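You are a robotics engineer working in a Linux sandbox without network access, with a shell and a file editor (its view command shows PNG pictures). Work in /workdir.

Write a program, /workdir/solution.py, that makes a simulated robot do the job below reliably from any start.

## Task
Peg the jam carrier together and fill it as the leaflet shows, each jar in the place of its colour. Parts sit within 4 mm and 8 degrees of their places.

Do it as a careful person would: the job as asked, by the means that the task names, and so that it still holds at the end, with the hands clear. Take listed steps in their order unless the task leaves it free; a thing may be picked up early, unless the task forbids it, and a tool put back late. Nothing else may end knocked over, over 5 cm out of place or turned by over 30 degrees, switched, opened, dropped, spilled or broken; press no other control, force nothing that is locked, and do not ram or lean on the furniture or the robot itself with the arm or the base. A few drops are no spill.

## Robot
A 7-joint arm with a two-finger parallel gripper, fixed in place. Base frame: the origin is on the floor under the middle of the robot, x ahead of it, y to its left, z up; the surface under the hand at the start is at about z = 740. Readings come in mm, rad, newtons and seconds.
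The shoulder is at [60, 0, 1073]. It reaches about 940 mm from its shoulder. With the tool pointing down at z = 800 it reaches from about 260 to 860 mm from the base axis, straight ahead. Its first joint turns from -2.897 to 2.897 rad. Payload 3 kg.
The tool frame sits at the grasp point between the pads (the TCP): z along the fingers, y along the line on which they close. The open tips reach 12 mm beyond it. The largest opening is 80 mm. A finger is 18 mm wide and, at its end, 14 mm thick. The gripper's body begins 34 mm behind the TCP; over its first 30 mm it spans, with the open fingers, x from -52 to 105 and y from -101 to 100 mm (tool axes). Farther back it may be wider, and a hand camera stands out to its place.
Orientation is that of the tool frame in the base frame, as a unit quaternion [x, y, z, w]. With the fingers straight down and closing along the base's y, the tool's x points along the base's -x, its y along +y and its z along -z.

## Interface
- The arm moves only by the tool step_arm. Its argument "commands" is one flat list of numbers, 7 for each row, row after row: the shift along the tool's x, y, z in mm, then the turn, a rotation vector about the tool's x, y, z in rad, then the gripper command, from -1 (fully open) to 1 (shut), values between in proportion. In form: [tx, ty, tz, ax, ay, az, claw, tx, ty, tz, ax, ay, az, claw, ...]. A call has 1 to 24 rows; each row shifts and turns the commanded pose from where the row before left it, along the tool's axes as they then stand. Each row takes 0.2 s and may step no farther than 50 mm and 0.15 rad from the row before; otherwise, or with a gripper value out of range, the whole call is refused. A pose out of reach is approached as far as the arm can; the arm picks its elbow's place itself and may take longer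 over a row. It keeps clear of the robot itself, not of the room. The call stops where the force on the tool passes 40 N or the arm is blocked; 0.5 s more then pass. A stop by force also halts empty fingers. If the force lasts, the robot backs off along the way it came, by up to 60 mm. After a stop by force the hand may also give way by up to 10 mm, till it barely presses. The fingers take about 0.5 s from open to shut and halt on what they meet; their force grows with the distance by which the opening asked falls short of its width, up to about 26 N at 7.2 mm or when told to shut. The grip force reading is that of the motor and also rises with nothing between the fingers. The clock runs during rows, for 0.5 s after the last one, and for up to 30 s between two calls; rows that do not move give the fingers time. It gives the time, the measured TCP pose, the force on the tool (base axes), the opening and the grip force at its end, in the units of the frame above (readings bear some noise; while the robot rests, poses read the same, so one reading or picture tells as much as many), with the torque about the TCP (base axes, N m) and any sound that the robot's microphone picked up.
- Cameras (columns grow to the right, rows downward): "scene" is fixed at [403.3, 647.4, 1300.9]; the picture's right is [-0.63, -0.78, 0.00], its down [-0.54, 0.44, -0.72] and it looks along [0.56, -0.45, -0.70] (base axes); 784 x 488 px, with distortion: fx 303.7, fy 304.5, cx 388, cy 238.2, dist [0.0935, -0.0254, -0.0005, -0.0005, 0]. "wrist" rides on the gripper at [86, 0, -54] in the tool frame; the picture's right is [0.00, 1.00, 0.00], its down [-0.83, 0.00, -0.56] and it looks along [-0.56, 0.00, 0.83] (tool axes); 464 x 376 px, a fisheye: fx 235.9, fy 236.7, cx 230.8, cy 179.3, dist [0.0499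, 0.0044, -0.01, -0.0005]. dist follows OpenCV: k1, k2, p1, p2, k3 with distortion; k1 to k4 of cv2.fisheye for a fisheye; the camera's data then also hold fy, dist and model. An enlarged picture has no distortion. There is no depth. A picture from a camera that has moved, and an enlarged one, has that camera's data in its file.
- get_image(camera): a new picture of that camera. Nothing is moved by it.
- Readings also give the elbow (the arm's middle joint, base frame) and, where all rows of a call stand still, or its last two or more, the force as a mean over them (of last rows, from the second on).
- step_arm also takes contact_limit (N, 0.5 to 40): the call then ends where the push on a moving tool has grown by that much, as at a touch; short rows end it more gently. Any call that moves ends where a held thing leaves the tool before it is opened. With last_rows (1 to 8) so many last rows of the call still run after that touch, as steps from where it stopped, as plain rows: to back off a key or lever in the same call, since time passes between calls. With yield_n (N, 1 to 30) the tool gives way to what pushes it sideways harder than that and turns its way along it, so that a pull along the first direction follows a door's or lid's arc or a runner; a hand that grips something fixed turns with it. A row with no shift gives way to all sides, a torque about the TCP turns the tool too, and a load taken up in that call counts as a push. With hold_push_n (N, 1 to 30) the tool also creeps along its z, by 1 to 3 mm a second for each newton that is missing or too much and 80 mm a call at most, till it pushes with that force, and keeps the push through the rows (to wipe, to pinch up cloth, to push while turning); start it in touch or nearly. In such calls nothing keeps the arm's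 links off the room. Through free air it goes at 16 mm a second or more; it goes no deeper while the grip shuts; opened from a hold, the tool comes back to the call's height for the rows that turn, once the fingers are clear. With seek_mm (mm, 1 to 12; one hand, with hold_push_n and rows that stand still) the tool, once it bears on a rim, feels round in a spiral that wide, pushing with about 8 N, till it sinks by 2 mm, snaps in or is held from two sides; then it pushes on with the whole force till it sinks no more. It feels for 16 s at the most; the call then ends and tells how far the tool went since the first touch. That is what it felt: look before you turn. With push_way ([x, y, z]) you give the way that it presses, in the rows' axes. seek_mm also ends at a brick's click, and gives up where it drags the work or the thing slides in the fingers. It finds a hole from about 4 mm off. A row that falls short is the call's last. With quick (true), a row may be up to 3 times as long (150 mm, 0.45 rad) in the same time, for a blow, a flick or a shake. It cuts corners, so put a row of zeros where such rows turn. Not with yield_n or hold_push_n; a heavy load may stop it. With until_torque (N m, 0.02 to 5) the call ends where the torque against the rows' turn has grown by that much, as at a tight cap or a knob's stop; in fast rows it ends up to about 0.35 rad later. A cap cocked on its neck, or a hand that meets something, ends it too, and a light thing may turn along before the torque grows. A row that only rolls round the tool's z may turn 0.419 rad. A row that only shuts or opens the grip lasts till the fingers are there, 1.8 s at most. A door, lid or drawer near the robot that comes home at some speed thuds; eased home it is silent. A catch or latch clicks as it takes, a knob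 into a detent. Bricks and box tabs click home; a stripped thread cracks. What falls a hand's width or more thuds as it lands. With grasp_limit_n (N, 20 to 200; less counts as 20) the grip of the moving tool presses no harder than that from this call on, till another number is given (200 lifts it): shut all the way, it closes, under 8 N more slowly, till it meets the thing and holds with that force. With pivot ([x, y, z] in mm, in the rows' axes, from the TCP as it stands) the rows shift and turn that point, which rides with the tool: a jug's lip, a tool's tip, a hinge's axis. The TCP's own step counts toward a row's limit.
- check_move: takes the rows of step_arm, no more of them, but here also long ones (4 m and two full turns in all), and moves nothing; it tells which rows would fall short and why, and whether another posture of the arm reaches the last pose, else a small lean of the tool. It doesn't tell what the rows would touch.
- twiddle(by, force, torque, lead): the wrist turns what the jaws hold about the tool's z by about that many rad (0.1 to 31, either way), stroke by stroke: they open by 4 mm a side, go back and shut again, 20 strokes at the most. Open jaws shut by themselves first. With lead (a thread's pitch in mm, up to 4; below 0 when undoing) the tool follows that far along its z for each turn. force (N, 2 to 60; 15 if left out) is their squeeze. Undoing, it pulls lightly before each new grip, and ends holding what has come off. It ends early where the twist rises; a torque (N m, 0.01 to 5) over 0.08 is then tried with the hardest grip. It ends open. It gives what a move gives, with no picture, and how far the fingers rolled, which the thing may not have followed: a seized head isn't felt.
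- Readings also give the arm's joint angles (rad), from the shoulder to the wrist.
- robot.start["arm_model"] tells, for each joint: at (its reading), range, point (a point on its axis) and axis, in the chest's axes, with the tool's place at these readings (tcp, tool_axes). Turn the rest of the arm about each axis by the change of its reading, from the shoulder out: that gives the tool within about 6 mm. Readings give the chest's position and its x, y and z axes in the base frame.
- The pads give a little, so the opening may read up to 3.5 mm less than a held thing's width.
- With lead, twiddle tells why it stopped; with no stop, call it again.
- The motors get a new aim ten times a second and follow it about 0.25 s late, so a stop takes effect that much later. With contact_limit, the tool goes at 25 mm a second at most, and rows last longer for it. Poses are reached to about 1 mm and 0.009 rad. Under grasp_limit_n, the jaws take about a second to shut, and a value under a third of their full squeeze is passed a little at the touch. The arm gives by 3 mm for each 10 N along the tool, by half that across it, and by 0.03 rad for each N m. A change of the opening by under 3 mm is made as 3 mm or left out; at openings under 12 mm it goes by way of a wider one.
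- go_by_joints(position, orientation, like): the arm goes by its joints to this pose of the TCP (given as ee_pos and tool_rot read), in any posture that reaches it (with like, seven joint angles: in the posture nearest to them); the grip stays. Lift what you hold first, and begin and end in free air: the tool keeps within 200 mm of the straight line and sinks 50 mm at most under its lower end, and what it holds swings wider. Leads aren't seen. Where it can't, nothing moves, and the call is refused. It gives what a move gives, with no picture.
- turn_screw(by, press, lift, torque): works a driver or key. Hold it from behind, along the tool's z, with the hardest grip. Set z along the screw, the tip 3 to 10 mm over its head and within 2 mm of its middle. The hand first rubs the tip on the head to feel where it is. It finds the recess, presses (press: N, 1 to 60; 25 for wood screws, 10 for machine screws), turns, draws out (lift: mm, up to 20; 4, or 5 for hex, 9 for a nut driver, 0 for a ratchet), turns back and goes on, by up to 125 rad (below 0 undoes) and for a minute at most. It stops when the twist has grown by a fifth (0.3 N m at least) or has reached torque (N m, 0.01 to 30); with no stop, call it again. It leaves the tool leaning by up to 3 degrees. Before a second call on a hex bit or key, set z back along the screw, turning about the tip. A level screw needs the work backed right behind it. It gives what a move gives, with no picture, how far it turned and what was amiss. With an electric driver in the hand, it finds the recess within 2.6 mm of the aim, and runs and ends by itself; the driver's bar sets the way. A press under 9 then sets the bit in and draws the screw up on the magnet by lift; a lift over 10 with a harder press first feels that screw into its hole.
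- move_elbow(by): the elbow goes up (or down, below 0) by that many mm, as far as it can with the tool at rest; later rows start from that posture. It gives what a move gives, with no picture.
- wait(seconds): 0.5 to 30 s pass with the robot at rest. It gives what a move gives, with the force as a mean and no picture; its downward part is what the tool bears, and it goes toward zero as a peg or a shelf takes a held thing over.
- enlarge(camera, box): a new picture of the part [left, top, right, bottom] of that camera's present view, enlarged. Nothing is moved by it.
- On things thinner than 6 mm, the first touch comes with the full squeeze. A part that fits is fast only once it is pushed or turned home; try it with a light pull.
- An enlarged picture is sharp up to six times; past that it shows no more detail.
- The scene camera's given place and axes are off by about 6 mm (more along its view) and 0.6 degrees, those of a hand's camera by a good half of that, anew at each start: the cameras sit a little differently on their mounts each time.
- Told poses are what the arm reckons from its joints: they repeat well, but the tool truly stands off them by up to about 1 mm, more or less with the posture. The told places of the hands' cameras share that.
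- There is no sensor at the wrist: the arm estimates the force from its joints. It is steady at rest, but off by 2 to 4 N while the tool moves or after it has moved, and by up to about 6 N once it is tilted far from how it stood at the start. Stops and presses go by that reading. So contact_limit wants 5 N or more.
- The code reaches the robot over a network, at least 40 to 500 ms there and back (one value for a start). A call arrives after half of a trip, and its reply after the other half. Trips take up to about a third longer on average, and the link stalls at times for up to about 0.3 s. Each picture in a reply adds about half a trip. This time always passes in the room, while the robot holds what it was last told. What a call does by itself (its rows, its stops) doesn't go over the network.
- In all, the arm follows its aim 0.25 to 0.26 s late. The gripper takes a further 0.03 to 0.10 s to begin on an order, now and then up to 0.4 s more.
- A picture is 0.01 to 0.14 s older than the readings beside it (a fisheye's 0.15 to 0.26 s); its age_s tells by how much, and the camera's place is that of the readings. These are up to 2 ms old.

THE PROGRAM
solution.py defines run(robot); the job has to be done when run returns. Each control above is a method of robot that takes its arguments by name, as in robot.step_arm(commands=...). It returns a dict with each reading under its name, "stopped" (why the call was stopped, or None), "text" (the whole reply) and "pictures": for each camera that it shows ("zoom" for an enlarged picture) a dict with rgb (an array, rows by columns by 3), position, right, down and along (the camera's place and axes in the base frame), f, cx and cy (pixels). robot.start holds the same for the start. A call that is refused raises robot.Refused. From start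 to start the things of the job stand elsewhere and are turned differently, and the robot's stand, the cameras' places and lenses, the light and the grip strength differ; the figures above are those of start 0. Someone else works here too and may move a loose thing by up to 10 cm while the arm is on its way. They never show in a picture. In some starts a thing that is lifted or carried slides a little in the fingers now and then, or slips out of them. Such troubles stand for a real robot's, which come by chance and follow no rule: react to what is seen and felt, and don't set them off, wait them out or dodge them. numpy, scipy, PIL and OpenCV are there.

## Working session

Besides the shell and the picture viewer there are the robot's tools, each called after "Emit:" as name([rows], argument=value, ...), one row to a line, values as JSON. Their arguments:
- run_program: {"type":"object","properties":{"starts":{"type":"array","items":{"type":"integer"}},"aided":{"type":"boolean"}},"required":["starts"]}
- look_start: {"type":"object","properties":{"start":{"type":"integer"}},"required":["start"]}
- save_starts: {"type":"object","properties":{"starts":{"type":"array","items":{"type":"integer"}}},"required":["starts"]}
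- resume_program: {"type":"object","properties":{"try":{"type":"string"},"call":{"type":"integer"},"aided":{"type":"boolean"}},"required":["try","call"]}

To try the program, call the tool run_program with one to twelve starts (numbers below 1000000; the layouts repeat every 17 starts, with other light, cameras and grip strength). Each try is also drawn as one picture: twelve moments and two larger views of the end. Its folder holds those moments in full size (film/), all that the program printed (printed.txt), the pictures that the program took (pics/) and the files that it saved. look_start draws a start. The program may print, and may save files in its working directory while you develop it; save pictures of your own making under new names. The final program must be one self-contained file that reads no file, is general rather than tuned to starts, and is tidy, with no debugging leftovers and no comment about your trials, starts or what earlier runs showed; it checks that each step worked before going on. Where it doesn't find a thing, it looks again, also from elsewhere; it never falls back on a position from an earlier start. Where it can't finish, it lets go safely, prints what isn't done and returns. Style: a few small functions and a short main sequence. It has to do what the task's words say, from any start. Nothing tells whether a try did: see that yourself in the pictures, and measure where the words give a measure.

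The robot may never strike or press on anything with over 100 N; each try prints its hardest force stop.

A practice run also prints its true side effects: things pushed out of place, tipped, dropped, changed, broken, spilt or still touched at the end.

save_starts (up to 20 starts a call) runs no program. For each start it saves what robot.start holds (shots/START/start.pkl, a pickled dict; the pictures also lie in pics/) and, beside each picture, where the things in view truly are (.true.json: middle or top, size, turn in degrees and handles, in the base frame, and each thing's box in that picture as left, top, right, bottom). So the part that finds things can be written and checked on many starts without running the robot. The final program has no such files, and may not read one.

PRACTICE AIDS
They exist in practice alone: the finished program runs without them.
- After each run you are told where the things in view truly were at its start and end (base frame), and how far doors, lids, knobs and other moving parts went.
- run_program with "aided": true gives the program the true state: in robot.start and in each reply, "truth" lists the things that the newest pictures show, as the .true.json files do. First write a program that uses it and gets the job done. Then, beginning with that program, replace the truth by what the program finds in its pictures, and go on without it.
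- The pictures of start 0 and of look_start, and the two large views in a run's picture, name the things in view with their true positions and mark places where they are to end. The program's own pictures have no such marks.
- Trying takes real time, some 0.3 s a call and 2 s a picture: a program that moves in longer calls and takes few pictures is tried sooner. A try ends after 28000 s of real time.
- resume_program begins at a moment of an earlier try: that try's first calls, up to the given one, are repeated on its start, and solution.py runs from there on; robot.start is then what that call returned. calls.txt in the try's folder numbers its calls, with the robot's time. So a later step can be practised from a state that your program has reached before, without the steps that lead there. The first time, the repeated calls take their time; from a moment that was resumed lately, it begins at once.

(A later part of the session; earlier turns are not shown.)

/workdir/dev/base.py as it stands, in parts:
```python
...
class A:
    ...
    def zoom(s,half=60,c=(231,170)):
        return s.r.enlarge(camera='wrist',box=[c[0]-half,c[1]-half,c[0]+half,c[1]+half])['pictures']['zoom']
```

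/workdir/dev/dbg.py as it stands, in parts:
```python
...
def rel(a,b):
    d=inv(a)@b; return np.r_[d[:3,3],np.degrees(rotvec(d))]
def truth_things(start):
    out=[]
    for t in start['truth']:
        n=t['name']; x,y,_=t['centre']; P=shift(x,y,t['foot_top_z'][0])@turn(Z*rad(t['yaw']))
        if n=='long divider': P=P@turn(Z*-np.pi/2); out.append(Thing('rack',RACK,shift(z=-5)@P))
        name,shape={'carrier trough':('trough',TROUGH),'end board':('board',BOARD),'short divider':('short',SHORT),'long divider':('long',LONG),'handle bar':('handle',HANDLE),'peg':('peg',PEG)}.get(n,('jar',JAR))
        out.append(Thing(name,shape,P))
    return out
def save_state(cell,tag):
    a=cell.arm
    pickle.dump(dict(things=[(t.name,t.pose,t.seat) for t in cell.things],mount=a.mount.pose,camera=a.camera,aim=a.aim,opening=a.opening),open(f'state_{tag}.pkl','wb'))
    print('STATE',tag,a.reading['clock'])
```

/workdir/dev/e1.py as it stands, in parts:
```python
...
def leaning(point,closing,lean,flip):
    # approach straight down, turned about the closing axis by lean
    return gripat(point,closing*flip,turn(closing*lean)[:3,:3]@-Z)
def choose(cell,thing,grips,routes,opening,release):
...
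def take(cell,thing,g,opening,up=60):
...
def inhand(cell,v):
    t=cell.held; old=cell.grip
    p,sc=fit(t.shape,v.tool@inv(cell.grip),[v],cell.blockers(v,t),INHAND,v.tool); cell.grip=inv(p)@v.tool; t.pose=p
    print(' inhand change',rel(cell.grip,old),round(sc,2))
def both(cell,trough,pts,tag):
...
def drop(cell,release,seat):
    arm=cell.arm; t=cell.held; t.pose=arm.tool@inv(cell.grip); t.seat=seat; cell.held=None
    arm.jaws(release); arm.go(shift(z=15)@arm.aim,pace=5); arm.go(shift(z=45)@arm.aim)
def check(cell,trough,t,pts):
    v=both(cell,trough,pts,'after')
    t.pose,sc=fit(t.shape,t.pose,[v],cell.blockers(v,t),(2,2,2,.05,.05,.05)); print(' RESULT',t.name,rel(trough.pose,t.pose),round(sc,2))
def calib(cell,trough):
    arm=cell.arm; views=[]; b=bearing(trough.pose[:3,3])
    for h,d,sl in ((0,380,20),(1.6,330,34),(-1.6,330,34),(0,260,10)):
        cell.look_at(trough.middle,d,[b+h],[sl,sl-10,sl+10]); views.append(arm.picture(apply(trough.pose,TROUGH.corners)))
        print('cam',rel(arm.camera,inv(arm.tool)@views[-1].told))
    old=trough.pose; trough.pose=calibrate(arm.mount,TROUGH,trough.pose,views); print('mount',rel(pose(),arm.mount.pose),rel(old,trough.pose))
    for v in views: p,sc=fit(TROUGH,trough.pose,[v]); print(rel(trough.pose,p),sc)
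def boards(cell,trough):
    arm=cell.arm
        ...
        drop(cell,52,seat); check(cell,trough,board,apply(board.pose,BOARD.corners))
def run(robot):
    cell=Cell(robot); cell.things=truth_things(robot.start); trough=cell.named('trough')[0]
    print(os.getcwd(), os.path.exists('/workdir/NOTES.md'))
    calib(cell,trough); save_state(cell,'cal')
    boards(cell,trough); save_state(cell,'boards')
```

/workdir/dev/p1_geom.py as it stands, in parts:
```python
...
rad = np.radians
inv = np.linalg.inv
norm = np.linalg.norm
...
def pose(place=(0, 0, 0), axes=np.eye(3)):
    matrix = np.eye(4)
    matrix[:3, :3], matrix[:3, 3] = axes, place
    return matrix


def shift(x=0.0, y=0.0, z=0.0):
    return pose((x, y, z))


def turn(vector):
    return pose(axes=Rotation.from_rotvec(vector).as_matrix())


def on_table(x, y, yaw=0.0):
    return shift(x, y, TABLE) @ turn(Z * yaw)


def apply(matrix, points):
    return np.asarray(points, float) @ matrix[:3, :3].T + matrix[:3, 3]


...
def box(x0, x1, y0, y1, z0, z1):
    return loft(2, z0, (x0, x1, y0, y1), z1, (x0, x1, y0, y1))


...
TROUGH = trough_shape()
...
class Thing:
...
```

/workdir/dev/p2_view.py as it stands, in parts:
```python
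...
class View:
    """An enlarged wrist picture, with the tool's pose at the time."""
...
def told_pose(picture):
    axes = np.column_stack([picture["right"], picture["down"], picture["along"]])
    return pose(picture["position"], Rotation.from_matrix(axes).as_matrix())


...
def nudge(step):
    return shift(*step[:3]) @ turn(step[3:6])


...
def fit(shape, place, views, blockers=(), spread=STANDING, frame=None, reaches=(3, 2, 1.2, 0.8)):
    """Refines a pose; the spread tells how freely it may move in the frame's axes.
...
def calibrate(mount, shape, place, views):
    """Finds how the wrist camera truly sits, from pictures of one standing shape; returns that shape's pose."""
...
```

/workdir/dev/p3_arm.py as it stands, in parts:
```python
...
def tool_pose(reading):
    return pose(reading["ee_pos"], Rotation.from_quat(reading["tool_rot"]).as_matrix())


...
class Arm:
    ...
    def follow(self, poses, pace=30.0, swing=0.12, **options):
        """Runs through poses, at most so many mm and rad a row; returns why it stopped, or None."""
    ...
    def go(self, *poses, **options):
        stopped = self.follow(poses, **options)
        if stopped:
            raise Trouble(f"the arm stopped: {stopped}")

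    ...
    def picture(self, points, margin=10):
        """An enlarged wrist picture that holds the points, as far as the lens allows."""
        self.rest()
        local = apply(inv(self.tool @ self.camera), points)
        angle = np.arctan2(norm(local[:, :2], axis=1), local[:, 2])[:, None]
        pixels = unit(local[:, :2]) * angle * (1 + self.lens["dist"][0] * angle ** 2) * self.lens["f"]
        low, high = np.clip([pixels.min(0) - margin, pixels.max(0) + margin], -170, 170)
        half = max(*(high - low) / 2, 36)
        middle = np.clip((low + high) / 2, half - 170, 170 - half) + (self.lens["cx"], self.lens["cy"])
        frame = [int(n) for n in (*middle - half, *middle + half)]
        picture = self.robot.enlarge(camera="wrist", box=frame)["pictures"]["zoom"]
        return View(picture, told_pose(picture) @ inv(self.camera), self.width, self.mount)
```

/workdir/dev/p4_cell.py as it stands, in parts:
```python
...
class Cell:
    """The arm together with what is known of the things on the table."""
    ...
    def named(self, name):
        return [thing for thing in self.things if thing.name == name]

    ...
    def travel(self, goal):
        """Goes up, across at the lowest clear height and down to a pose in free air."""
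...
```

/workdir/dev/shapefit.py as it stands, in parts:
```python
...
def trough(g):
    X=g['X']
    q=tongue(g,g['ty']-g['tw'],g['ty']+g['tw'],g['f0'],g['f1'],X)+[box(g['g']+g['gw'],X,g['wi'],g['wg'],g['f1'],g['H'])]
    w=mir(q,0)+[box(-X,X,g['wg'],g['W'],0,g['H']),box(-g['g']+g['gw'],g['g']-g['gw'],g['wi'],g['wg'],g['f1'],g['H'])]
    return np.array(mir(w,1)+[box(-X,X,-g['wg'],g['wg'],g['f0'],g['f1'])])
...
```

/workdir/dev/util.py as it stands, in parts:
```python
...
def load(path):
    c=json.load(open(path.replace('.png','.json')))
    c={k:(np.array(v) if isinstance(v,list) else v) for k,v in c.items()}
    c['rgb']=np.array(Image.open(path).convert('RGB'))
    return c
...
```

Emit:
run_program(starts=[0], aided=true)

```text
start 0: the program crashed; ended at 70 s after 58 calls; force stops 0; side effects: none; picture: runs/010_start0/film.png
truly, at the start (base frame, mm): carrier trough middle [583.0, 99.0, 770.0], turned -91.0 degrees; end board middle [522.0, 511.0, 826.0], turned -93.0 degrees; short divider middle [517.0, 426.0, 763.0], turned -93.0 degrees; end board middle [519.0, 469.0, 826.0], turned -93.0 degrees; short divider middle [515.0, 386.0, 763.0], turned -93.0 degrees; long divider middle [512.0, 346.0, 763.0], turned -3.0 degrees; handle bar middle [468.0, -191.0, 746.0], turned -91.0 degrees; peg middle [455.0, 286.0, 766.0], turned 53.0 degrees; peg middle [568.0, 594.0, 766.0], turned 44.0 degrees; peg middle [516.0, 276.0, 766.0], turned -154.0 degrees; peg middle [814.0, 412.0, 766.0], turned 160.0 degrees; peg middle [673.0, 276.0, 766.0], turned 144.0 degrees; peg middle [707.0, 306.0, 766.0], turned 98.0 degrees; strawberry jam jar middle [413.0, 83.0, 773.0], turned -170.0 degrees; strawberry jam jar middle [737.0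, -209.0, 773.0], turned -100.0 degrees; peach jam jar middle [574.0, -199.0, 773.0], turned -63.0 degrees
truly, at the end (base frame, mm): carrier trough middle [583.0, 99.0, 770.0], turned -91.0 degrees; end board middle [522.0, 511.0, 826.0], turned -93.0 degrees; short divider middle [517.0, 426.0, 763.0], turned -93.0 degrees; end board middle [519.0, 469.0, 826.0], turned -93.0 degrees; short divider middle [515.0, 386.0, 763.0], turned -93.0 degrees; long divider middle [512.0, 346.0, 763.0], turned -3.0 degrees; handle bar middle [468.0, -191.0, 746.0], turned -91.0 degrees; peg middle [455.0, 286.0, 766.0], turned 53.0 degrees; peg middle [568.0, 594.0, 766.0], turned 44.0 degrees; peg middle [516.0, 276.0, 766.0], turned -154.0 degrees; peg middle [814.0, 412.0, 766.0], turned 160.0 degrees; peg middle [673.0, 276.0, 766.0], turned 144.0 degrees; peg middle [707.0, 306.0, 766.0], turned 98.0 degrees; strawberry jam jar middle [413.0, 83.0, 773.0], turned -170.0 degrees; strawberry jam jar middle [737.0, -209.0, 773.0], turned -100.0 degrees; peach jam jar middle [574.0, -199.0, 773.0], turned -63.0 degrees
[ 0.    0.36  0.44  0.11 -0.04  0.01] [-0. -0.  0.] [ 0.14  0.08 -0.05  0.02 -0.08 -0.03]
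[ 0.    0.36  0.44  0.11 -0.04  0.01] [-0. -0.  0.] [ 0.14  0.08 -0.04  0.02 -0.08 -0.03]
[ 0.   -0.03 -0.19  0.3   0.   -0.08] [-0.  0.  0.] [ 0.7  -0.2   0.21  0.04 -0.18 -0.  ]
[ 0.   -0.03 -0.19  0.3   0.   -0.08] [-0.  0.  0.] [ 0.7  -0.2   0.21  0.04 -0.19 -0.  ]
[ 0.14  0.11 -0.09 -0.02 -0.03 -0.  ] [0. 0. 0.] [ 0.13  0.37  0.17  0.12  0.03 -0.04]
[ 0.14  0.11 -0.09 -0.02 -0.03 -0.  ] [0. 0. 0.] [ 0.14  0.37  0.17  0.12  0.03 -0.04]
[-0.13  0.01 -0.38 -0.03  0.11 -0.03] [ 0. -0.  0.] [ 0.53  0.18  0.11 -0.06 -0.07 -0.04]
[-0.13  0.01 -0.38 -0.03  0.11 -0.03] [ 0. -0.  0.] [ 0.53  0.18  0.11 -0.06 -0.06 -0.04]
[-0.05 -0.15 -0.27 -0.    0.19 -0.01] [ 0.  0. -0.] [ 0.45  0.14 -0.07  0.01 -0.16  0.01]
[-0.05 -0.15 -0.27 -0.    0.19 -0.01] [ 0.  0. -0.] [ 0.45  0.14 -0.06  0.01 -0.15  0.02]
[ 0.21  0.23  0.33  0.26 -0.12 -0.14] [ 0. -0.  0.] [ 0.32  0.44  0.1  -0.03 -0.   -0.01]
[ 0.21  0.23  0.33  0.26 -0.12 -0.14] [ 0. -0.  0.] [ 0.32  0.44  0.1  -0.03 -0.   -0.  ]
[-0.67 -0.28  0.06  0.02  0.03  0.03] [0. 0. 0.] [ 0.77  0.6  -0.36  0.17 -0.26  0.  ]
[-0.67 -0.28  0.06  0.02  0.03  0.03] [0. 0. 0.] [ 0.77  0.6  -0.36  0.17 -0.26  0.  ]
Traceback (most recent call last):
  File "solution.py", line 668, in run
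    cell.look_at(trough.middle,d,[b+h],[sl,sl-10,sl+10])
    ~~~~~~~~~~~~^^^^^^^^^^^^^^^^^^^^^^^^^^^^^^^^^^^^^^^^
  File "solution.py", line 632, in look_at
    raise Trouble("there is no place to look from")
<run_path>.Trouble: there is no place to look from
```

```bash
cd /workdir/dev; cat p1_geom.py p2_view.py p3_arm.py p4_cell.py dbg.py > core.py; cat > t1.py <<'E'
from core import *
import util,glob
st=pickle.load(open('../shots/0/start.pkl','rb'))
log=pickle.load(open('../runs/010_start0/log.pkl','rb')) if os.path.exists('../runs/010_start0/log.pkl') else None
pics=[util.load(p) for p in sorted(glob.glob('../runs/010_start0/pics/*zoom.png'))][::2]
D=np.array([[.14,.08,-.05,.02,-.08,-.03],[.7,-.2,.21,.04,-.18,0],[.13,.37,.17,.12,.03,-.04],[.53,.18,.11,-.06,-.07,-.04],[.45,.14,-.07,.01,-.16,.01],[.32,.44,.1,-.03,0,-.01],[.77,.6,-.36,.17,-.26,0]])
cam=inv(tool_pose(st))@told_pose(st['pictures']['wrist'])
for mode in (0,1):
    m=Thing('m',None,pose()); V=[]
    for p,d in zip(pics,D):
        tool=told_pose(p)@inv(cam); v=View(p,tool,80,m)
        if mode: v.told=tool@inv(nudge(np.r_[d[:3],rad(d[3:])]))@cam
        V.append(v)
    t=time.time(); P=calibrate(m,TROUGH,on_table(583,99,rad(-91)),V); print(mode,rel(pose(),m.pose),rel(pose(),P),time.time()-t)
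    for v in V:
        p,sc=fit(TROUGH,P,[v],spread=(5,5,5,.05,.05,.05)); p2,_=fit(TROUGH,P,[v]); print(rel(P,p),round(sc,2),rel(P,p2)[[0,1,5]])
E
python3 t1.py
```

```text
0 [ 2.35  2.54  5.93 -0.41 -0.02 -0.16] [583.07  99.23 740.     0.     0.   -90.95] 1.4974157810211182
[-0.15  0.15 -0.52  0.01 -0.01 -0.01] 0.93 [-0.14 -0.01 -0.01]
[-0.02  0.13  0.26 -0.07  0.09  0.  ] 0.92 [-0.05  0.15  0.01]
[-0.03 -0.09 -0.08 -0.16  0.16 -0.01] 0.9 [ 0.02 -0.01 -0.02]
[0.08 0.05 0.02 0.06 0.03 0.03] 0.92 [0.07 0.03 0.02]
[ 0.05 -0.05  0.15 -0.    0.03 -0.03] 0.87 [ 0.04 -0.01 -0.03]
[-0.13  0.11 -0.62 -0.11  0.01 -0.01] 0.89 [-0.14 -0.12 -0.02]
[ 0.17  0.05  0.48 -0.06  0.12 -0.02] 0.9 [ 0.13 -0.32  0.05]
1 [ 3.37  1.78  5.6  -0.55 -0.21  0.12] [583.01  98.91 740.    -0.    -0.   -91.3 ] 1.488893747329712
[-0.1   0.05 -0.32  0.09 -0.07 -0.02] 0.93 [-0.08 -0.08  0.  ]
[-0.11 -0.07  0.44 -0.09  0.05  0.01] 0.91 [-0.21 -0.06  0.01]
[-0.19  0.    0.43 -0.03  0.01 -0.05] 0.9 [-0.05  0.03 -0.04]
[ 0.06  0.31  0.22  0.17 -0.17  0.05] 0.92 [0.14 0.26 0.07]
[ 0.04 -0.13  0.1  -0.01  0.01 -0.01] 0.87 [ 0.03 -0.1  -0.01]
[ 0.09 -0.02 -0.26 -0.02 -0.1  -0.01] 0.89 [ 0.07 -0.14  0.03]
[ 0.11  0.25 -0.08 -0.09 -0.15  0.05] 0.9 [ 0.1   0.36 -0.06]
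```

```bash
cd /workdir/dev; sed -i 's/return View(picture, told_pose(picture) @ inv(self.camera), self.width, self.mount)/return View(picture, self.tool, self.width, self.mount)/' p3_arm.py
python3 - <<'E'
s=open('e1.py').read()
s=s[:s.index('def run(robot)')]
s=s.replace("        print('cam',rel(arm.camera,inv(arm.tool)@views[-1].told))\n","").replace("    for v in views: p,sc=fit(TROUGH,trough.pose,[v]); print(rel(trough.pose,p),sc)\n","")
s=s.replace("print(' inhand change',rel(cell.grip,old),round(sc,2))","print(' inhand',rel(cell.grip,old),round(sc,2),end='')")
s+='''
def load_state(robot,path):
    d=pickle.load(open(path,'rb')); st=pickle.load(open('/workdir/shots/%s/start.pkl'%path.split('start')[1].split('/')[0],'rb'))
    now=robot.start; robot.start=st; cell=Cell(robot); a=cell.arm; a.reading=robot.wait(seconds=.5)
    a.aim,a.opening,a.mount.pose=d['aim'],d['opening'],d['mount']
    for n,p,seat in d['things']:
        t=Thing(n,globals()[n.upper()],p); t.seat=seat; cell.things.append(t)
    return cell
def peg_grips():
    out=[]
    for deg in (20,30,45):
        a=rad(deg); off=9*np.cos(a)+11*np.sin(a)-7
        for sgn in (1,-1):
            for f in (1,-1):
                g=leaning((sgn*off,0,44),Y,sgn*a,f); out.append((g,(deg-20)/30+(0 if g[2,0]<0 else .5)))
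    return out
def pegs(cell,trough,holes):
    arm=cell.arm
    for x,y,z in holes:
        seats=[shift(x,y,z)@turn(Z*k) for k in (0,np.pi)]
        for peg in sorted([t for t in cell.named('peg') if t.seat is None],key=lambda t:norm(t.middle-apply(trough.pose,(x,y,z)))):
            o=choose(cell,peg,peg_grips(),[[trough.pose@shift(z=30)@s,trough.pose@s] for s in seats],34,24)
            if o: break
        else: print('no peg'); return
        g,r=o; seat=inv(trough.pose)@r[-1]
        take(cell,peg,g,34)
        at=lambda z:trough.pose@shift(z=z)@seat@cell.grip
        cell.travel(shift(*trough.pose[:3,0]*np.sign(x)*6)@at(60))
        pts=lambda:apply(trough.pose,box(x-30,x+30,y-40,y+40,z,z+70))
        both(cell,trough,pts(),'above'); arm.go(at(40),at(25),pace=8); both(cell,trough,pts(),'low')
        print(arm.follow([at(24),at(12)],pace=2,contact_limit=8)); both(cell,trough,pts(),'in'); print(arm.reading['wrist_force'])
        print(arm.follow([at(-3)],pace=2,contact_limit=15)); both(cell,trough,pts(),'home'); print(arm.reading['wrist_force'])
        arm.go(at(0.3)); drop(cell,24,seat); check(cell,trough,peg,pts())
def dividers(cell,trough,jobs):
    arm=cell.arm
    for name,seat0 in jobs:
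        part=[t for t in cell.named(name) if t.seat is None][0]
        if name=='short': grips=[(leaning((0,sg*y,29),X,-sg*rad(d),f),d/60+y/100) for sg in (1,-1) for y,d in ((35,30),(45,15),(52,0)) for f in (1,-1)]
        else: grips=[(leaning((0,y,29),X,0,f),abs(y)/100) for y in (-20,-12,12,20) for f in (1,-1)]
        g,r=choose(cell,part,grips,[[trough.pose@shift(z=40)@s,trough.pose@s] for s in (seat0,seat0@turn(Z*np.pi))],24,16); print(rel(pose(),g))
        seat=inv(trough.pose)@r[-1]
        take(cell,part,g,24)
        at=lambda z:trough.pose@shift(z=z)@seat@cell.grip
        cell.travel(at(70))
        pts=lambda:apply(trough.pose@seat,part.shape.corners*[1,1.1,2])
        both(cell,trough,pts(),'above'); arm.go(at(39),pace=8); both(cell,trough,pts(),'low')
        print(arm.follow([at(38),at(28)],pace=2,contact_limit=5)); both(cell,trough,pts(),'in'); print(arm.reading['wrist_force'])
        print(arm.follow([at(14)],pace=2,contact_limit=5)); both(cell,trough,pts(),'in'); print(arm.reading['wrist_force'])
        print(arm.follow([at(-1)],pace=2,contact_limit=6)); both(cell,trough,pts(),'home'); print(arm.reading['wrist_force'])
        drop(cell,16,seat); check(cell,trough,part,pts())
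'''
open('e1.py','w').write(s)
E
cat > e2.py <<'E'
def run(robot):
    cell=Cell(robot); cell.things=truth_things(robot.start); trough=cell.named('trough')[0]
    calib(cell,trough); save_state(cell,'cal')
    boards(cell,trough); save_state(cell,'boards')
    pegs(cell,trough,[(x,y,2) for x in (-122.5,122.5) for y in (-45,45)]); save_state(cell,'pegs')
    dividers(cell,trough,[('short',shift(x,0,24)) for x in (-35,35)]);  save_state(cell,'short')
    dividers(cell,trough,[('long',shift(z=24)@turn(Z*np.pi/2))]);  save_state(cell,'long')
E
cat p1_geom.py p2_view.py p3_arm.py p4_cell.py dbg.py e1.py e2.py > ../solution.py
```

```text
(no output)
```

Emit:
run_program(starts=[0], aided=true)

```text
start 0: the program ran to its end; ended at 239 s after 184 calls; force stops 0; side effects: none; picture: runs/011_start0/film.png
truly, at the start (base frame, mm): carrier trough middle [583.0, 99.0, 770.0], turned -91.0 degrees; end board middle [522.0, 511.0, 826.0], turned -93.0 degrees; short divider middle [517.0, 426.0, 763.0], turned -93.0 degrees; end board middle [519.0, 469.0, 826.0], turned -93.0 degrees; short divider middle [515.0, 386.0, 763.0], turned -93.0 degrees; long divider middle [512.0, 346.0, 763.0], turned -3.0 degrees; handle bar middle [468.0, -191.0, 746.0], turned -91.0 degrees; peg middle [455.0, 286.0, 766.0], turned 53.0 degrees; peg middle [568.0, 594.0, 766.0], turned 44.0 degrees; peg middle [516.0, 276.0, 766.0], turned -154.0 degrees; peg middle [814.0, 412.0, 766.0], turned 160.0 degrees; peg middle [673.0, 276.0, 766.0], turned 144.0 degrees; peg middle [707.0, 306.0, 766.0], turned 98.0 degrees; strawberry jam jar middle [413.0, 83.0, 773.0], turned -170.0 degrees; strawberry jam jar middle [737.0, -209.0, 773.0], turned -100.0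 degrees; peach jam jar middle [574.0, -199.0, 773.0], turned -63.0 degrees
truly, at the end (base frame, mm): carrier trough middle [584.0, 97.0, 770.0], turned -91.0 degrees; end board middle [584.0, 209.0, 821.0], turned -91.0 degrees; short divider middle [585.0, 132.0, 782.0], turned -91.0 degrees; end board middle [582.0, -12.0, 821.0], turned 89.0 degrees; short divider middle [584.0, 62.0, 782.0], turned -91.0 degrees; long divider middle [584.0, 97.0, 782.0], turned -91.0 degrees; handle bar middle [468.0, -191.0, 746.0], turned -91.0 degrees; peg middle [455.0, 286.0, 766.0], turned 53.0 degrees; peg middle [568.0, 594.0, 766.0], turned 44.0 degrees; peg middle [516.0, 276.0, 766.0], turned -154.0 degrees; peg middle [814.0, 412.0, 766.0], turned 160.0 degrees; peg middle [673.0, 276.0, 766.0], turned 144.0 degrees; peg middle [707.0, 306.0, 766.0], turned 98.0 degrees; strawberry jam jar middle [413.0, 83.0, 773.0], turned -170.0 degrees; peach jam jar middle [831.0, -399.0, 773.0], turned 116.0 degrees; grape jam jar middle [750.0, 175.0, 773.0], turned 159.0 degrees
force on the tool changed by as much as was asked; the commanded pose now lies on the row's line, as far along as the tool got
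 inhand [-0.22 -0.02 -1.3  -0.09 -1.03 -0.08] 0.88 trough [-0.16 -0.09  0.07 -0.    0.    0.05] 0.92 held in trough [35.22  0.65 54.97  1.04  0.24  0.04]
[-4.4, 3.0, 1.2]
stopped in row 10: the force on the tool changed by as much as was asked; the commanded pose now lies on the row's line, as far along as the tool got
 inhand [ 0.22  0.05  1.16 -0.03  1.03  0.08] 0.94 trough [-0.08 -0.01  0.02 -0.    0.    0.12] 0.92 held in trough [35.39 -0.53 41.59 -1.02 -0.2  -0.16]
[-1.3, -1.6, 0.3]
None
 inhand [ 0.04 -0.04 -0.25 -0.09  0.21  0.07] 0.98 trough [ 0.06  1.52 -0.11 -0.01  0.   -0.22] 0.88 held in trough [34.72 -1.57 24.69 -0.42  0.01  0.11]
[-0.2, -0.4, 3.1]
 trough [-0.19 -0.88 -0.05 -0.    0.    0.15] 0.81 held in trough 
 RESULT short [34.78 -1.09 25.03 -0.97  0.04 -0.05] 0.96
STATE short 196.0
choose long 8 [np.float64(1.010848064209462), np.float64(8.000000000000096), np.float64(4.381025703902708)]
[  0.   -12.    29.   127.28 127.28   0.  ]
 hover [ 1.15 -0.89  0.   -0.    0.   -0.42] 1.0
 width 6.1 25.7 [-2.  -0.3 -1. ]
 lifted [-0.8  0.2 -0.9] 6.1
 inhand [ 0.01 -0.23 -1.1  -0.12 -0.28  0.13] 0.99 trough [ 0.85 -0.13  0.12 -0.    0.01 -0.07] 0.89 held in trough [ -0.84  -0.19  94.67  -0.39   0.09 -90.08]
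 inhand [ 0.    0.01 -0.2   0.01 -0.06  0.03] 1.0 trough [ 0.    0.31 -0.07 -0.   -0.01  0.03] 0.96 held in trough [  0.01  -0.    63.    -0.06   0.03 -90.14]
None
 inhand [ 0.    0.1  -0.14  0.05  0.04 -0.  ] 1.0 trough [ 0.05 -0.53  0.02 -0.   -0.01 -0.06] 0.93 held in trough [ -0.21   0.46  52.13   0.01   0.04 -90.08]
[-2.5, 0.0, 0.9]
stopped in row 7: the force on the tool changed by as much as was asked; the commanded pose now lies on the row's line, as far along as the tool got
 inhand [ 0.   -0.05 -0.13 -0.03  0.01 -0.02] 1.0 trough [ 0.01  0.19  0.03 -0.   -0.01 -0.03] 0.92 held in trough [  0.5    0.03  42.23  -0.01   0.02 -90.03]
[-1.9, 1.1, 0.6]
stopped in row 3: the force on the tool changed by as much as was asked; the commanded pose now lies on the row's line, as far along as the tool got
 inhand [ 0.    0.03 -0.11  0.02  0.46 -0.06] 1.0 trough [-0.04 -0.01  0.06  0.   -0.01 -0.02] 0.91 held in trough [  0.7    0.19  42.04   0.62  -0.57 -90.11]
[-2.3, -0.2, -0.8]
 trough [ 0.19  0.24  0.02 -0.    0.    0.1 ] 0.92 held in trough 
 RESULT long [  0.77   0.05  41.33   0.68  -0.44 -90.16] 0.83
STATE long 239.3
```

```bash
cd /workdir; cat runs/011_start0/printed.txt | sed 's/  */ /g; s/held in trough/H/; s/np.float64//g' | head -150
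```

```text
mount [ 2.05 2.89 5.69 -0.36 0.03 -0.11] [-0.41 0.2 0. -0. 0. 0.02]
STATE cal 26.4
choose board 0 None
choose board 1 [(0.2217744434050507), (23.0), 30.0]
 hover [-0.8 0.41 -0. -0.08 -0.07 -0.42] 0.94
 width 42.1 25.8 [-2.5 1.1 -2.1]
 lifted [-1.1 1.2 -1.8] 42.1
 inhand [-0.11 -0. 0.2 0.07 0.26 0.11] 0.87 inhand [ 0.53 0.19 0.2 0.01 -0.28 0.01] 0.93 trough [ 0.25 0.44 0.16 -0. -0.02 0.05] 0.97 H [ 155.04 0.12 39.9 0.41 0.25 -179.93]
 inhand [-0.42 0.11 -0.02 0.05 0.26 -0.02] 0.91 trough [-0.02 -0.15 0.09 -0. -0.01 -0. ] 0.96 H [ 154.24 -0.74 3.6 -0.4 -0.46 -179.91]
 inhand [-0.18 0.09 0.06 0.05 -0.14 -0.09] 0.91 trough [-0.6 0.38 0.09 -0. -0.01 0.22] 0.93 H [140.12 -0.7 0.05 -0.31 0.03 179.88]
[-1.9, -0.7, -3.4]
 inhand [-0.4 -0.19 -0.16 -0.05 0.53 0.01] 0.91 trough [-2.11 -0.04 -0.04 -0. 0.01 0.29] 0.96 H [109. -0.36 0.27 0.51 -0.06 179.58]
[-1.0, -0.1, -3.2]
 trough [-0.27 0.24 0.09 -0. -0.01 -0.04] 0.96 H 
 RESULT board [109.8 -0.07 -1.11 0.65 0.05 179.55] 0.88
choose board 0 None
choose board 1 [(0.19354870018550996), 30.0, 30.0]
 hover [-0.56 -0.33 -0. -0.09 0. -0.43] 0.93
 width 42.1 26.2 [-4.2 1.7 -0.1]
 lifted [-1.5 -0.9 0.3] 42.1
 inhand [-0.37 -0.07 0.29 0.01 0.3 -0.24] 0.89 inhand [ 0.39 0.1 0.12 0.05 -0.1 0.01] 0.98 trough [ 0.5 -0.84 0.23 0. 0.02 -0.05] 0.91 H [-155.29 0.84 39.91 -0.02 -0.02 0.23]
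 inhand [-0.39 -0.01 -0.04 -0. 0.11 0.09] 0.95 trough [ 0.2 0.06 0.04 0. 0.01 -0. ] 0.96 H [-154.9 0. 4. -0.02 -0.14 0.14]
 inhand [-0.11 0.02 -0.2 -0.05 -0.21 0.03] 0.93 trough [-0.3 -0.21 0.03 -0. 0. -0.24] 0.58 H [-137.75 -0.67 -0.14 -0.08 0.07 0.36]
[-2.6, 3.0, -0.7]
 inhand [-0.22 -0.03 -0.03 0.09 0.34 0.08] 0.93 trough [-1.39 -0.24 0.09 0. 0. -0.02] 0.52 H [-105.3 -0.62 0.38 -0.07 -0.19 -0.19]
[-2.9, 2.4, -3.9]
 trough [ 4.9 0.03 0.01 0. -0. -0.03] 0.62 H 
 RESULT board [-108.29 -0.35 -0.18 0.03 -1.18 -0.87] 0.69
STATE boards 111.3
choose peg 0 None
choose peg 0 None
choose peg 0 None
choose peg 0 None
choose peg 0 None
choose peg 0 None
no peg
STATE pegs 111.3
choose short 17 [(1.4588597821410834), (7.999999999999982), (3.95436832821963)]
[ 0. 52. 29. 127.28 127.28 0. ]
 hover [ 1.01 -1.08 0. 0. 0. -0.38] 0.99
 width 5.8 25.9 [-2.4 -1.1 0.9]
 lifted [-4.3 -0.4 1.2] 6.1
 inhand [ 0.44 0.5 -0.8 0. 0.1 0.09] 0.88 trough [ 2.73 0.36 -0.17 0. 0.01 -0.03] 0.89 H [-37.77 0.2 95.2 0.11 -0. -0.34]
 inhand [ 0.76 -0.06 -0.38 0.03 0.11 0.01] 0.84 trough [ 0.1 0.34 -0.03 -0. 0. 0.03] 0.9 H [-35.74 0.52 63.1 0.22 0.03 -0.38]
None
 inhand [ 0.33 -0.08 -0.26 0.02 0.16 0.02] 0.92 trough [-0.13 0.05 0.02 -0.01 0. -0.07] 0.95 H [-35.11 0.39 52.21 0.27 0.04 -0.21]
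[-3.4, 1.6, 0.6]
None
 inhand [ 0.32 0.09 0.18 0.04 0.06 -0. ] 0.96 trough [ 0.04 0.42 -0.02 -0. -0. -0.05] 0.95 H [-35.07 0.2 38.09 0.33 0.08 -0.16]
[-2.5, 1.1, 0.5]
stopped in row 8: the force on the tool changed by as much as was asked; the commanded pose now lies on the row's line, as far along as the tool got
 inhand [ 0.45 -0.33 -0.19 -0.17 -0.42 0.14] 0.93 trough [-0.49 -0.51 0. 0. 0. -0.06] 0.9 H [-34.85 1.21 24.94 -0.09 -0.09 -0.12]
[-2.6, 1.6, 1.3]
 trough [ 0.1 0.22 -0.11 -0. 0. 0.09] 0.81 H 
 RESULT short [-34.87 1.46 25.36 -0.07 -0.1 -0.19] 0.97
choose short 15 [(1.4997116939551782), (7.999999999999982), (3.6412481068775833)]
[ 0. 52. 29. 127.28 -127.28 0. ]
 hover [ 0.37 -0.2 0. 0. 0. -0.38] 0.98
 width 6.1 26.0 [-1.8 -0.5 1.6]
 lifted [-2.6 -0.5 -0.5] 6.1
 inhand [ 0.79 0.04 -0.34 -0.08 0.05 0.19] 0.89 trough [-0.64 -0.35 -0.03 -0. 0. -0. ] 0.79 H [35.53 -0.44 94.23 0.09 0.18 -0.26]
 inhand [ 0.2 -0.03 -0.22 -0.09 0.2 0.04] 0.94 trough [ 0.05 -0.12 0.05 -0. 0. 0.14] 0.84 H [34.63 -0.11 63.69 -0.11 0.27 -0.44]
stopped in row 7: the force on the tool changed by as much as was asked; the commanded pose now lies on the row's line, as far along as the tool got
 inhand [-0.22 -0.02 -1.3 -0.09 -1.03 -0.08] 0.88 trough [-0.16 -0.09 0.07 -0. 0. 0.05] 0.92 H [35.22 0.65 54.97 1.04 0.24 0.04]
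[-4.4, 3.0, 1.2]
stopped in row 10: the force on the tool changed by as much as was asked; the commanded pose now lies on the row's line, as far along as the tool got
 inhand [ 0.22 0.05 1.16 -0.03 1.03 0.08] 0.94 trough [-0.08 -0.01 0.02 -0. 0. 0.12] 0.92 H [35.39 -0.53 41.59 -1.02 -0.2 -0.16]
[-1.3, -1.6, 0.3]
None
 inhand [ 0.04 -0.04 -0.25 -0.09 0.21 0.07] 0.98 trough [ 0.06 1.52 -0.11 -0.01 0. -0.22] 0.88 H [34.72 -1.57 24.69 -0.42 0.01 0.11]
[-0.2, -0.4, 3.1]
 trough [-0.19 -0.88 -0.05 -0. 0. 0.15] 0.81 H 
 RESULT short [34.78 -1.09 25.03 -0.97 0.04 -0.05] 0.96
STATE short 196.0
choose long 8 [(1.010848064209462), (8.000000000000096), (4.381025703902708)]
[ 0. -12. 29. 127.28 127.28 0. ]
 hover [ 1.15 -0.89 0. -0. 0. -0.42] 1.0
 width 6.1 25.7 [-2. -0.3 -1. ]
 lifted [-0.8 0.2 -0.9] 6.1
 inhand [ 0.01 -0.23 -1.1 -0.12 -0.28 0.13] 0.99 trough [ 0.85 -0.13 0.12 -0. 0.01 -0.07] 0.89 H [ -0.84 -0.19 94.67 -0.39 0.09 -90.08]
 inhand [ 0. 0.01 -0.2 0.01 -0.06 0.03] 1.0 trough [ 0. 0.31 -0.07 -0. -0.01 0.03] 0.96 H [ 0.01 -0. 63. -0.06 0.03 -90.14]
None
 inhand [ 0. 0.1 -0.14 0.05 0.04 -0. ] 1.0 trough [ 0.05 -0.53 0.02 -0. -0.01 -0.06] 0.93 H [ -0.21 0.46 52.13 0.01 0.04 -90.08]
[-2.5, 0.0, 0.9]
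stopped in row 7: the force on the tool changed by as much as was asked; the commanded pose now lies on the row's line, as far along as the tool got
 inhand [ 0. -0.05 -0.13 -0.03 0.01 -0.02] 1.0 trough [ 0.01 0.19 0.03 -0. -0.01 -0.03] 0.92 H [ 0.5 0.03 42.23 -0.01 0.02 -90.03]
[-1.9, 1.1, 0.6]
stopped in row 3: the force on the tool changed by as much as was asked; the commanded pose now lies on the row's line, as far along as the tool got
 inhand [ 0. 0.03 -0.11 0.02 0.46 -0.06] 1.0 trough [-0.04 -0.01 0.06 0. -0.01 -0.02] 0.91 H [ 0.7 0.19 42.04 0.62 -0.57 -90.11]
[-2.3, -0.2, -0.8]
 trough [ 0.19 0.24 0.02 -0. 0. 0.1 ] 0.92 H 
 RESULT long [ 0.77 0.05 41.33 0.68 -0.44 -90.16] 0.83
STATE long 239.3
```

```bash
cd /workdir; ls dev runs; wc -l dev/*.py
```

```text
dev:
base.py
core.py
dbg.py
e1.py
e2.py
f1.pkl
f1.py
f2.py
p1_geom.py
p2_view.py
p3_arm.py
p4_cell.py
shapefit.py
t1.py
util.py

runs:
002_start1
003_start0
004_start0
005_start0
006_start0
007_start0
008_start0
009_start0
010_start0
011_start0
   35 dev/base.py
  663 dev/core.py
   27 dev/dbg.py
  121 dev/e1.py
    7 dev/e2.py
    8 dev/f1.py
    8 dev/f2.py
  210 dev/p1_geom.py
  193 dev/p2_view.py
  146 dev/p3_arm.py
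   87 dev/p4_cell.py
  139 dev/shapefit.py
   16 dev/t1.py
   61 dev/util.py
 1721 total
```

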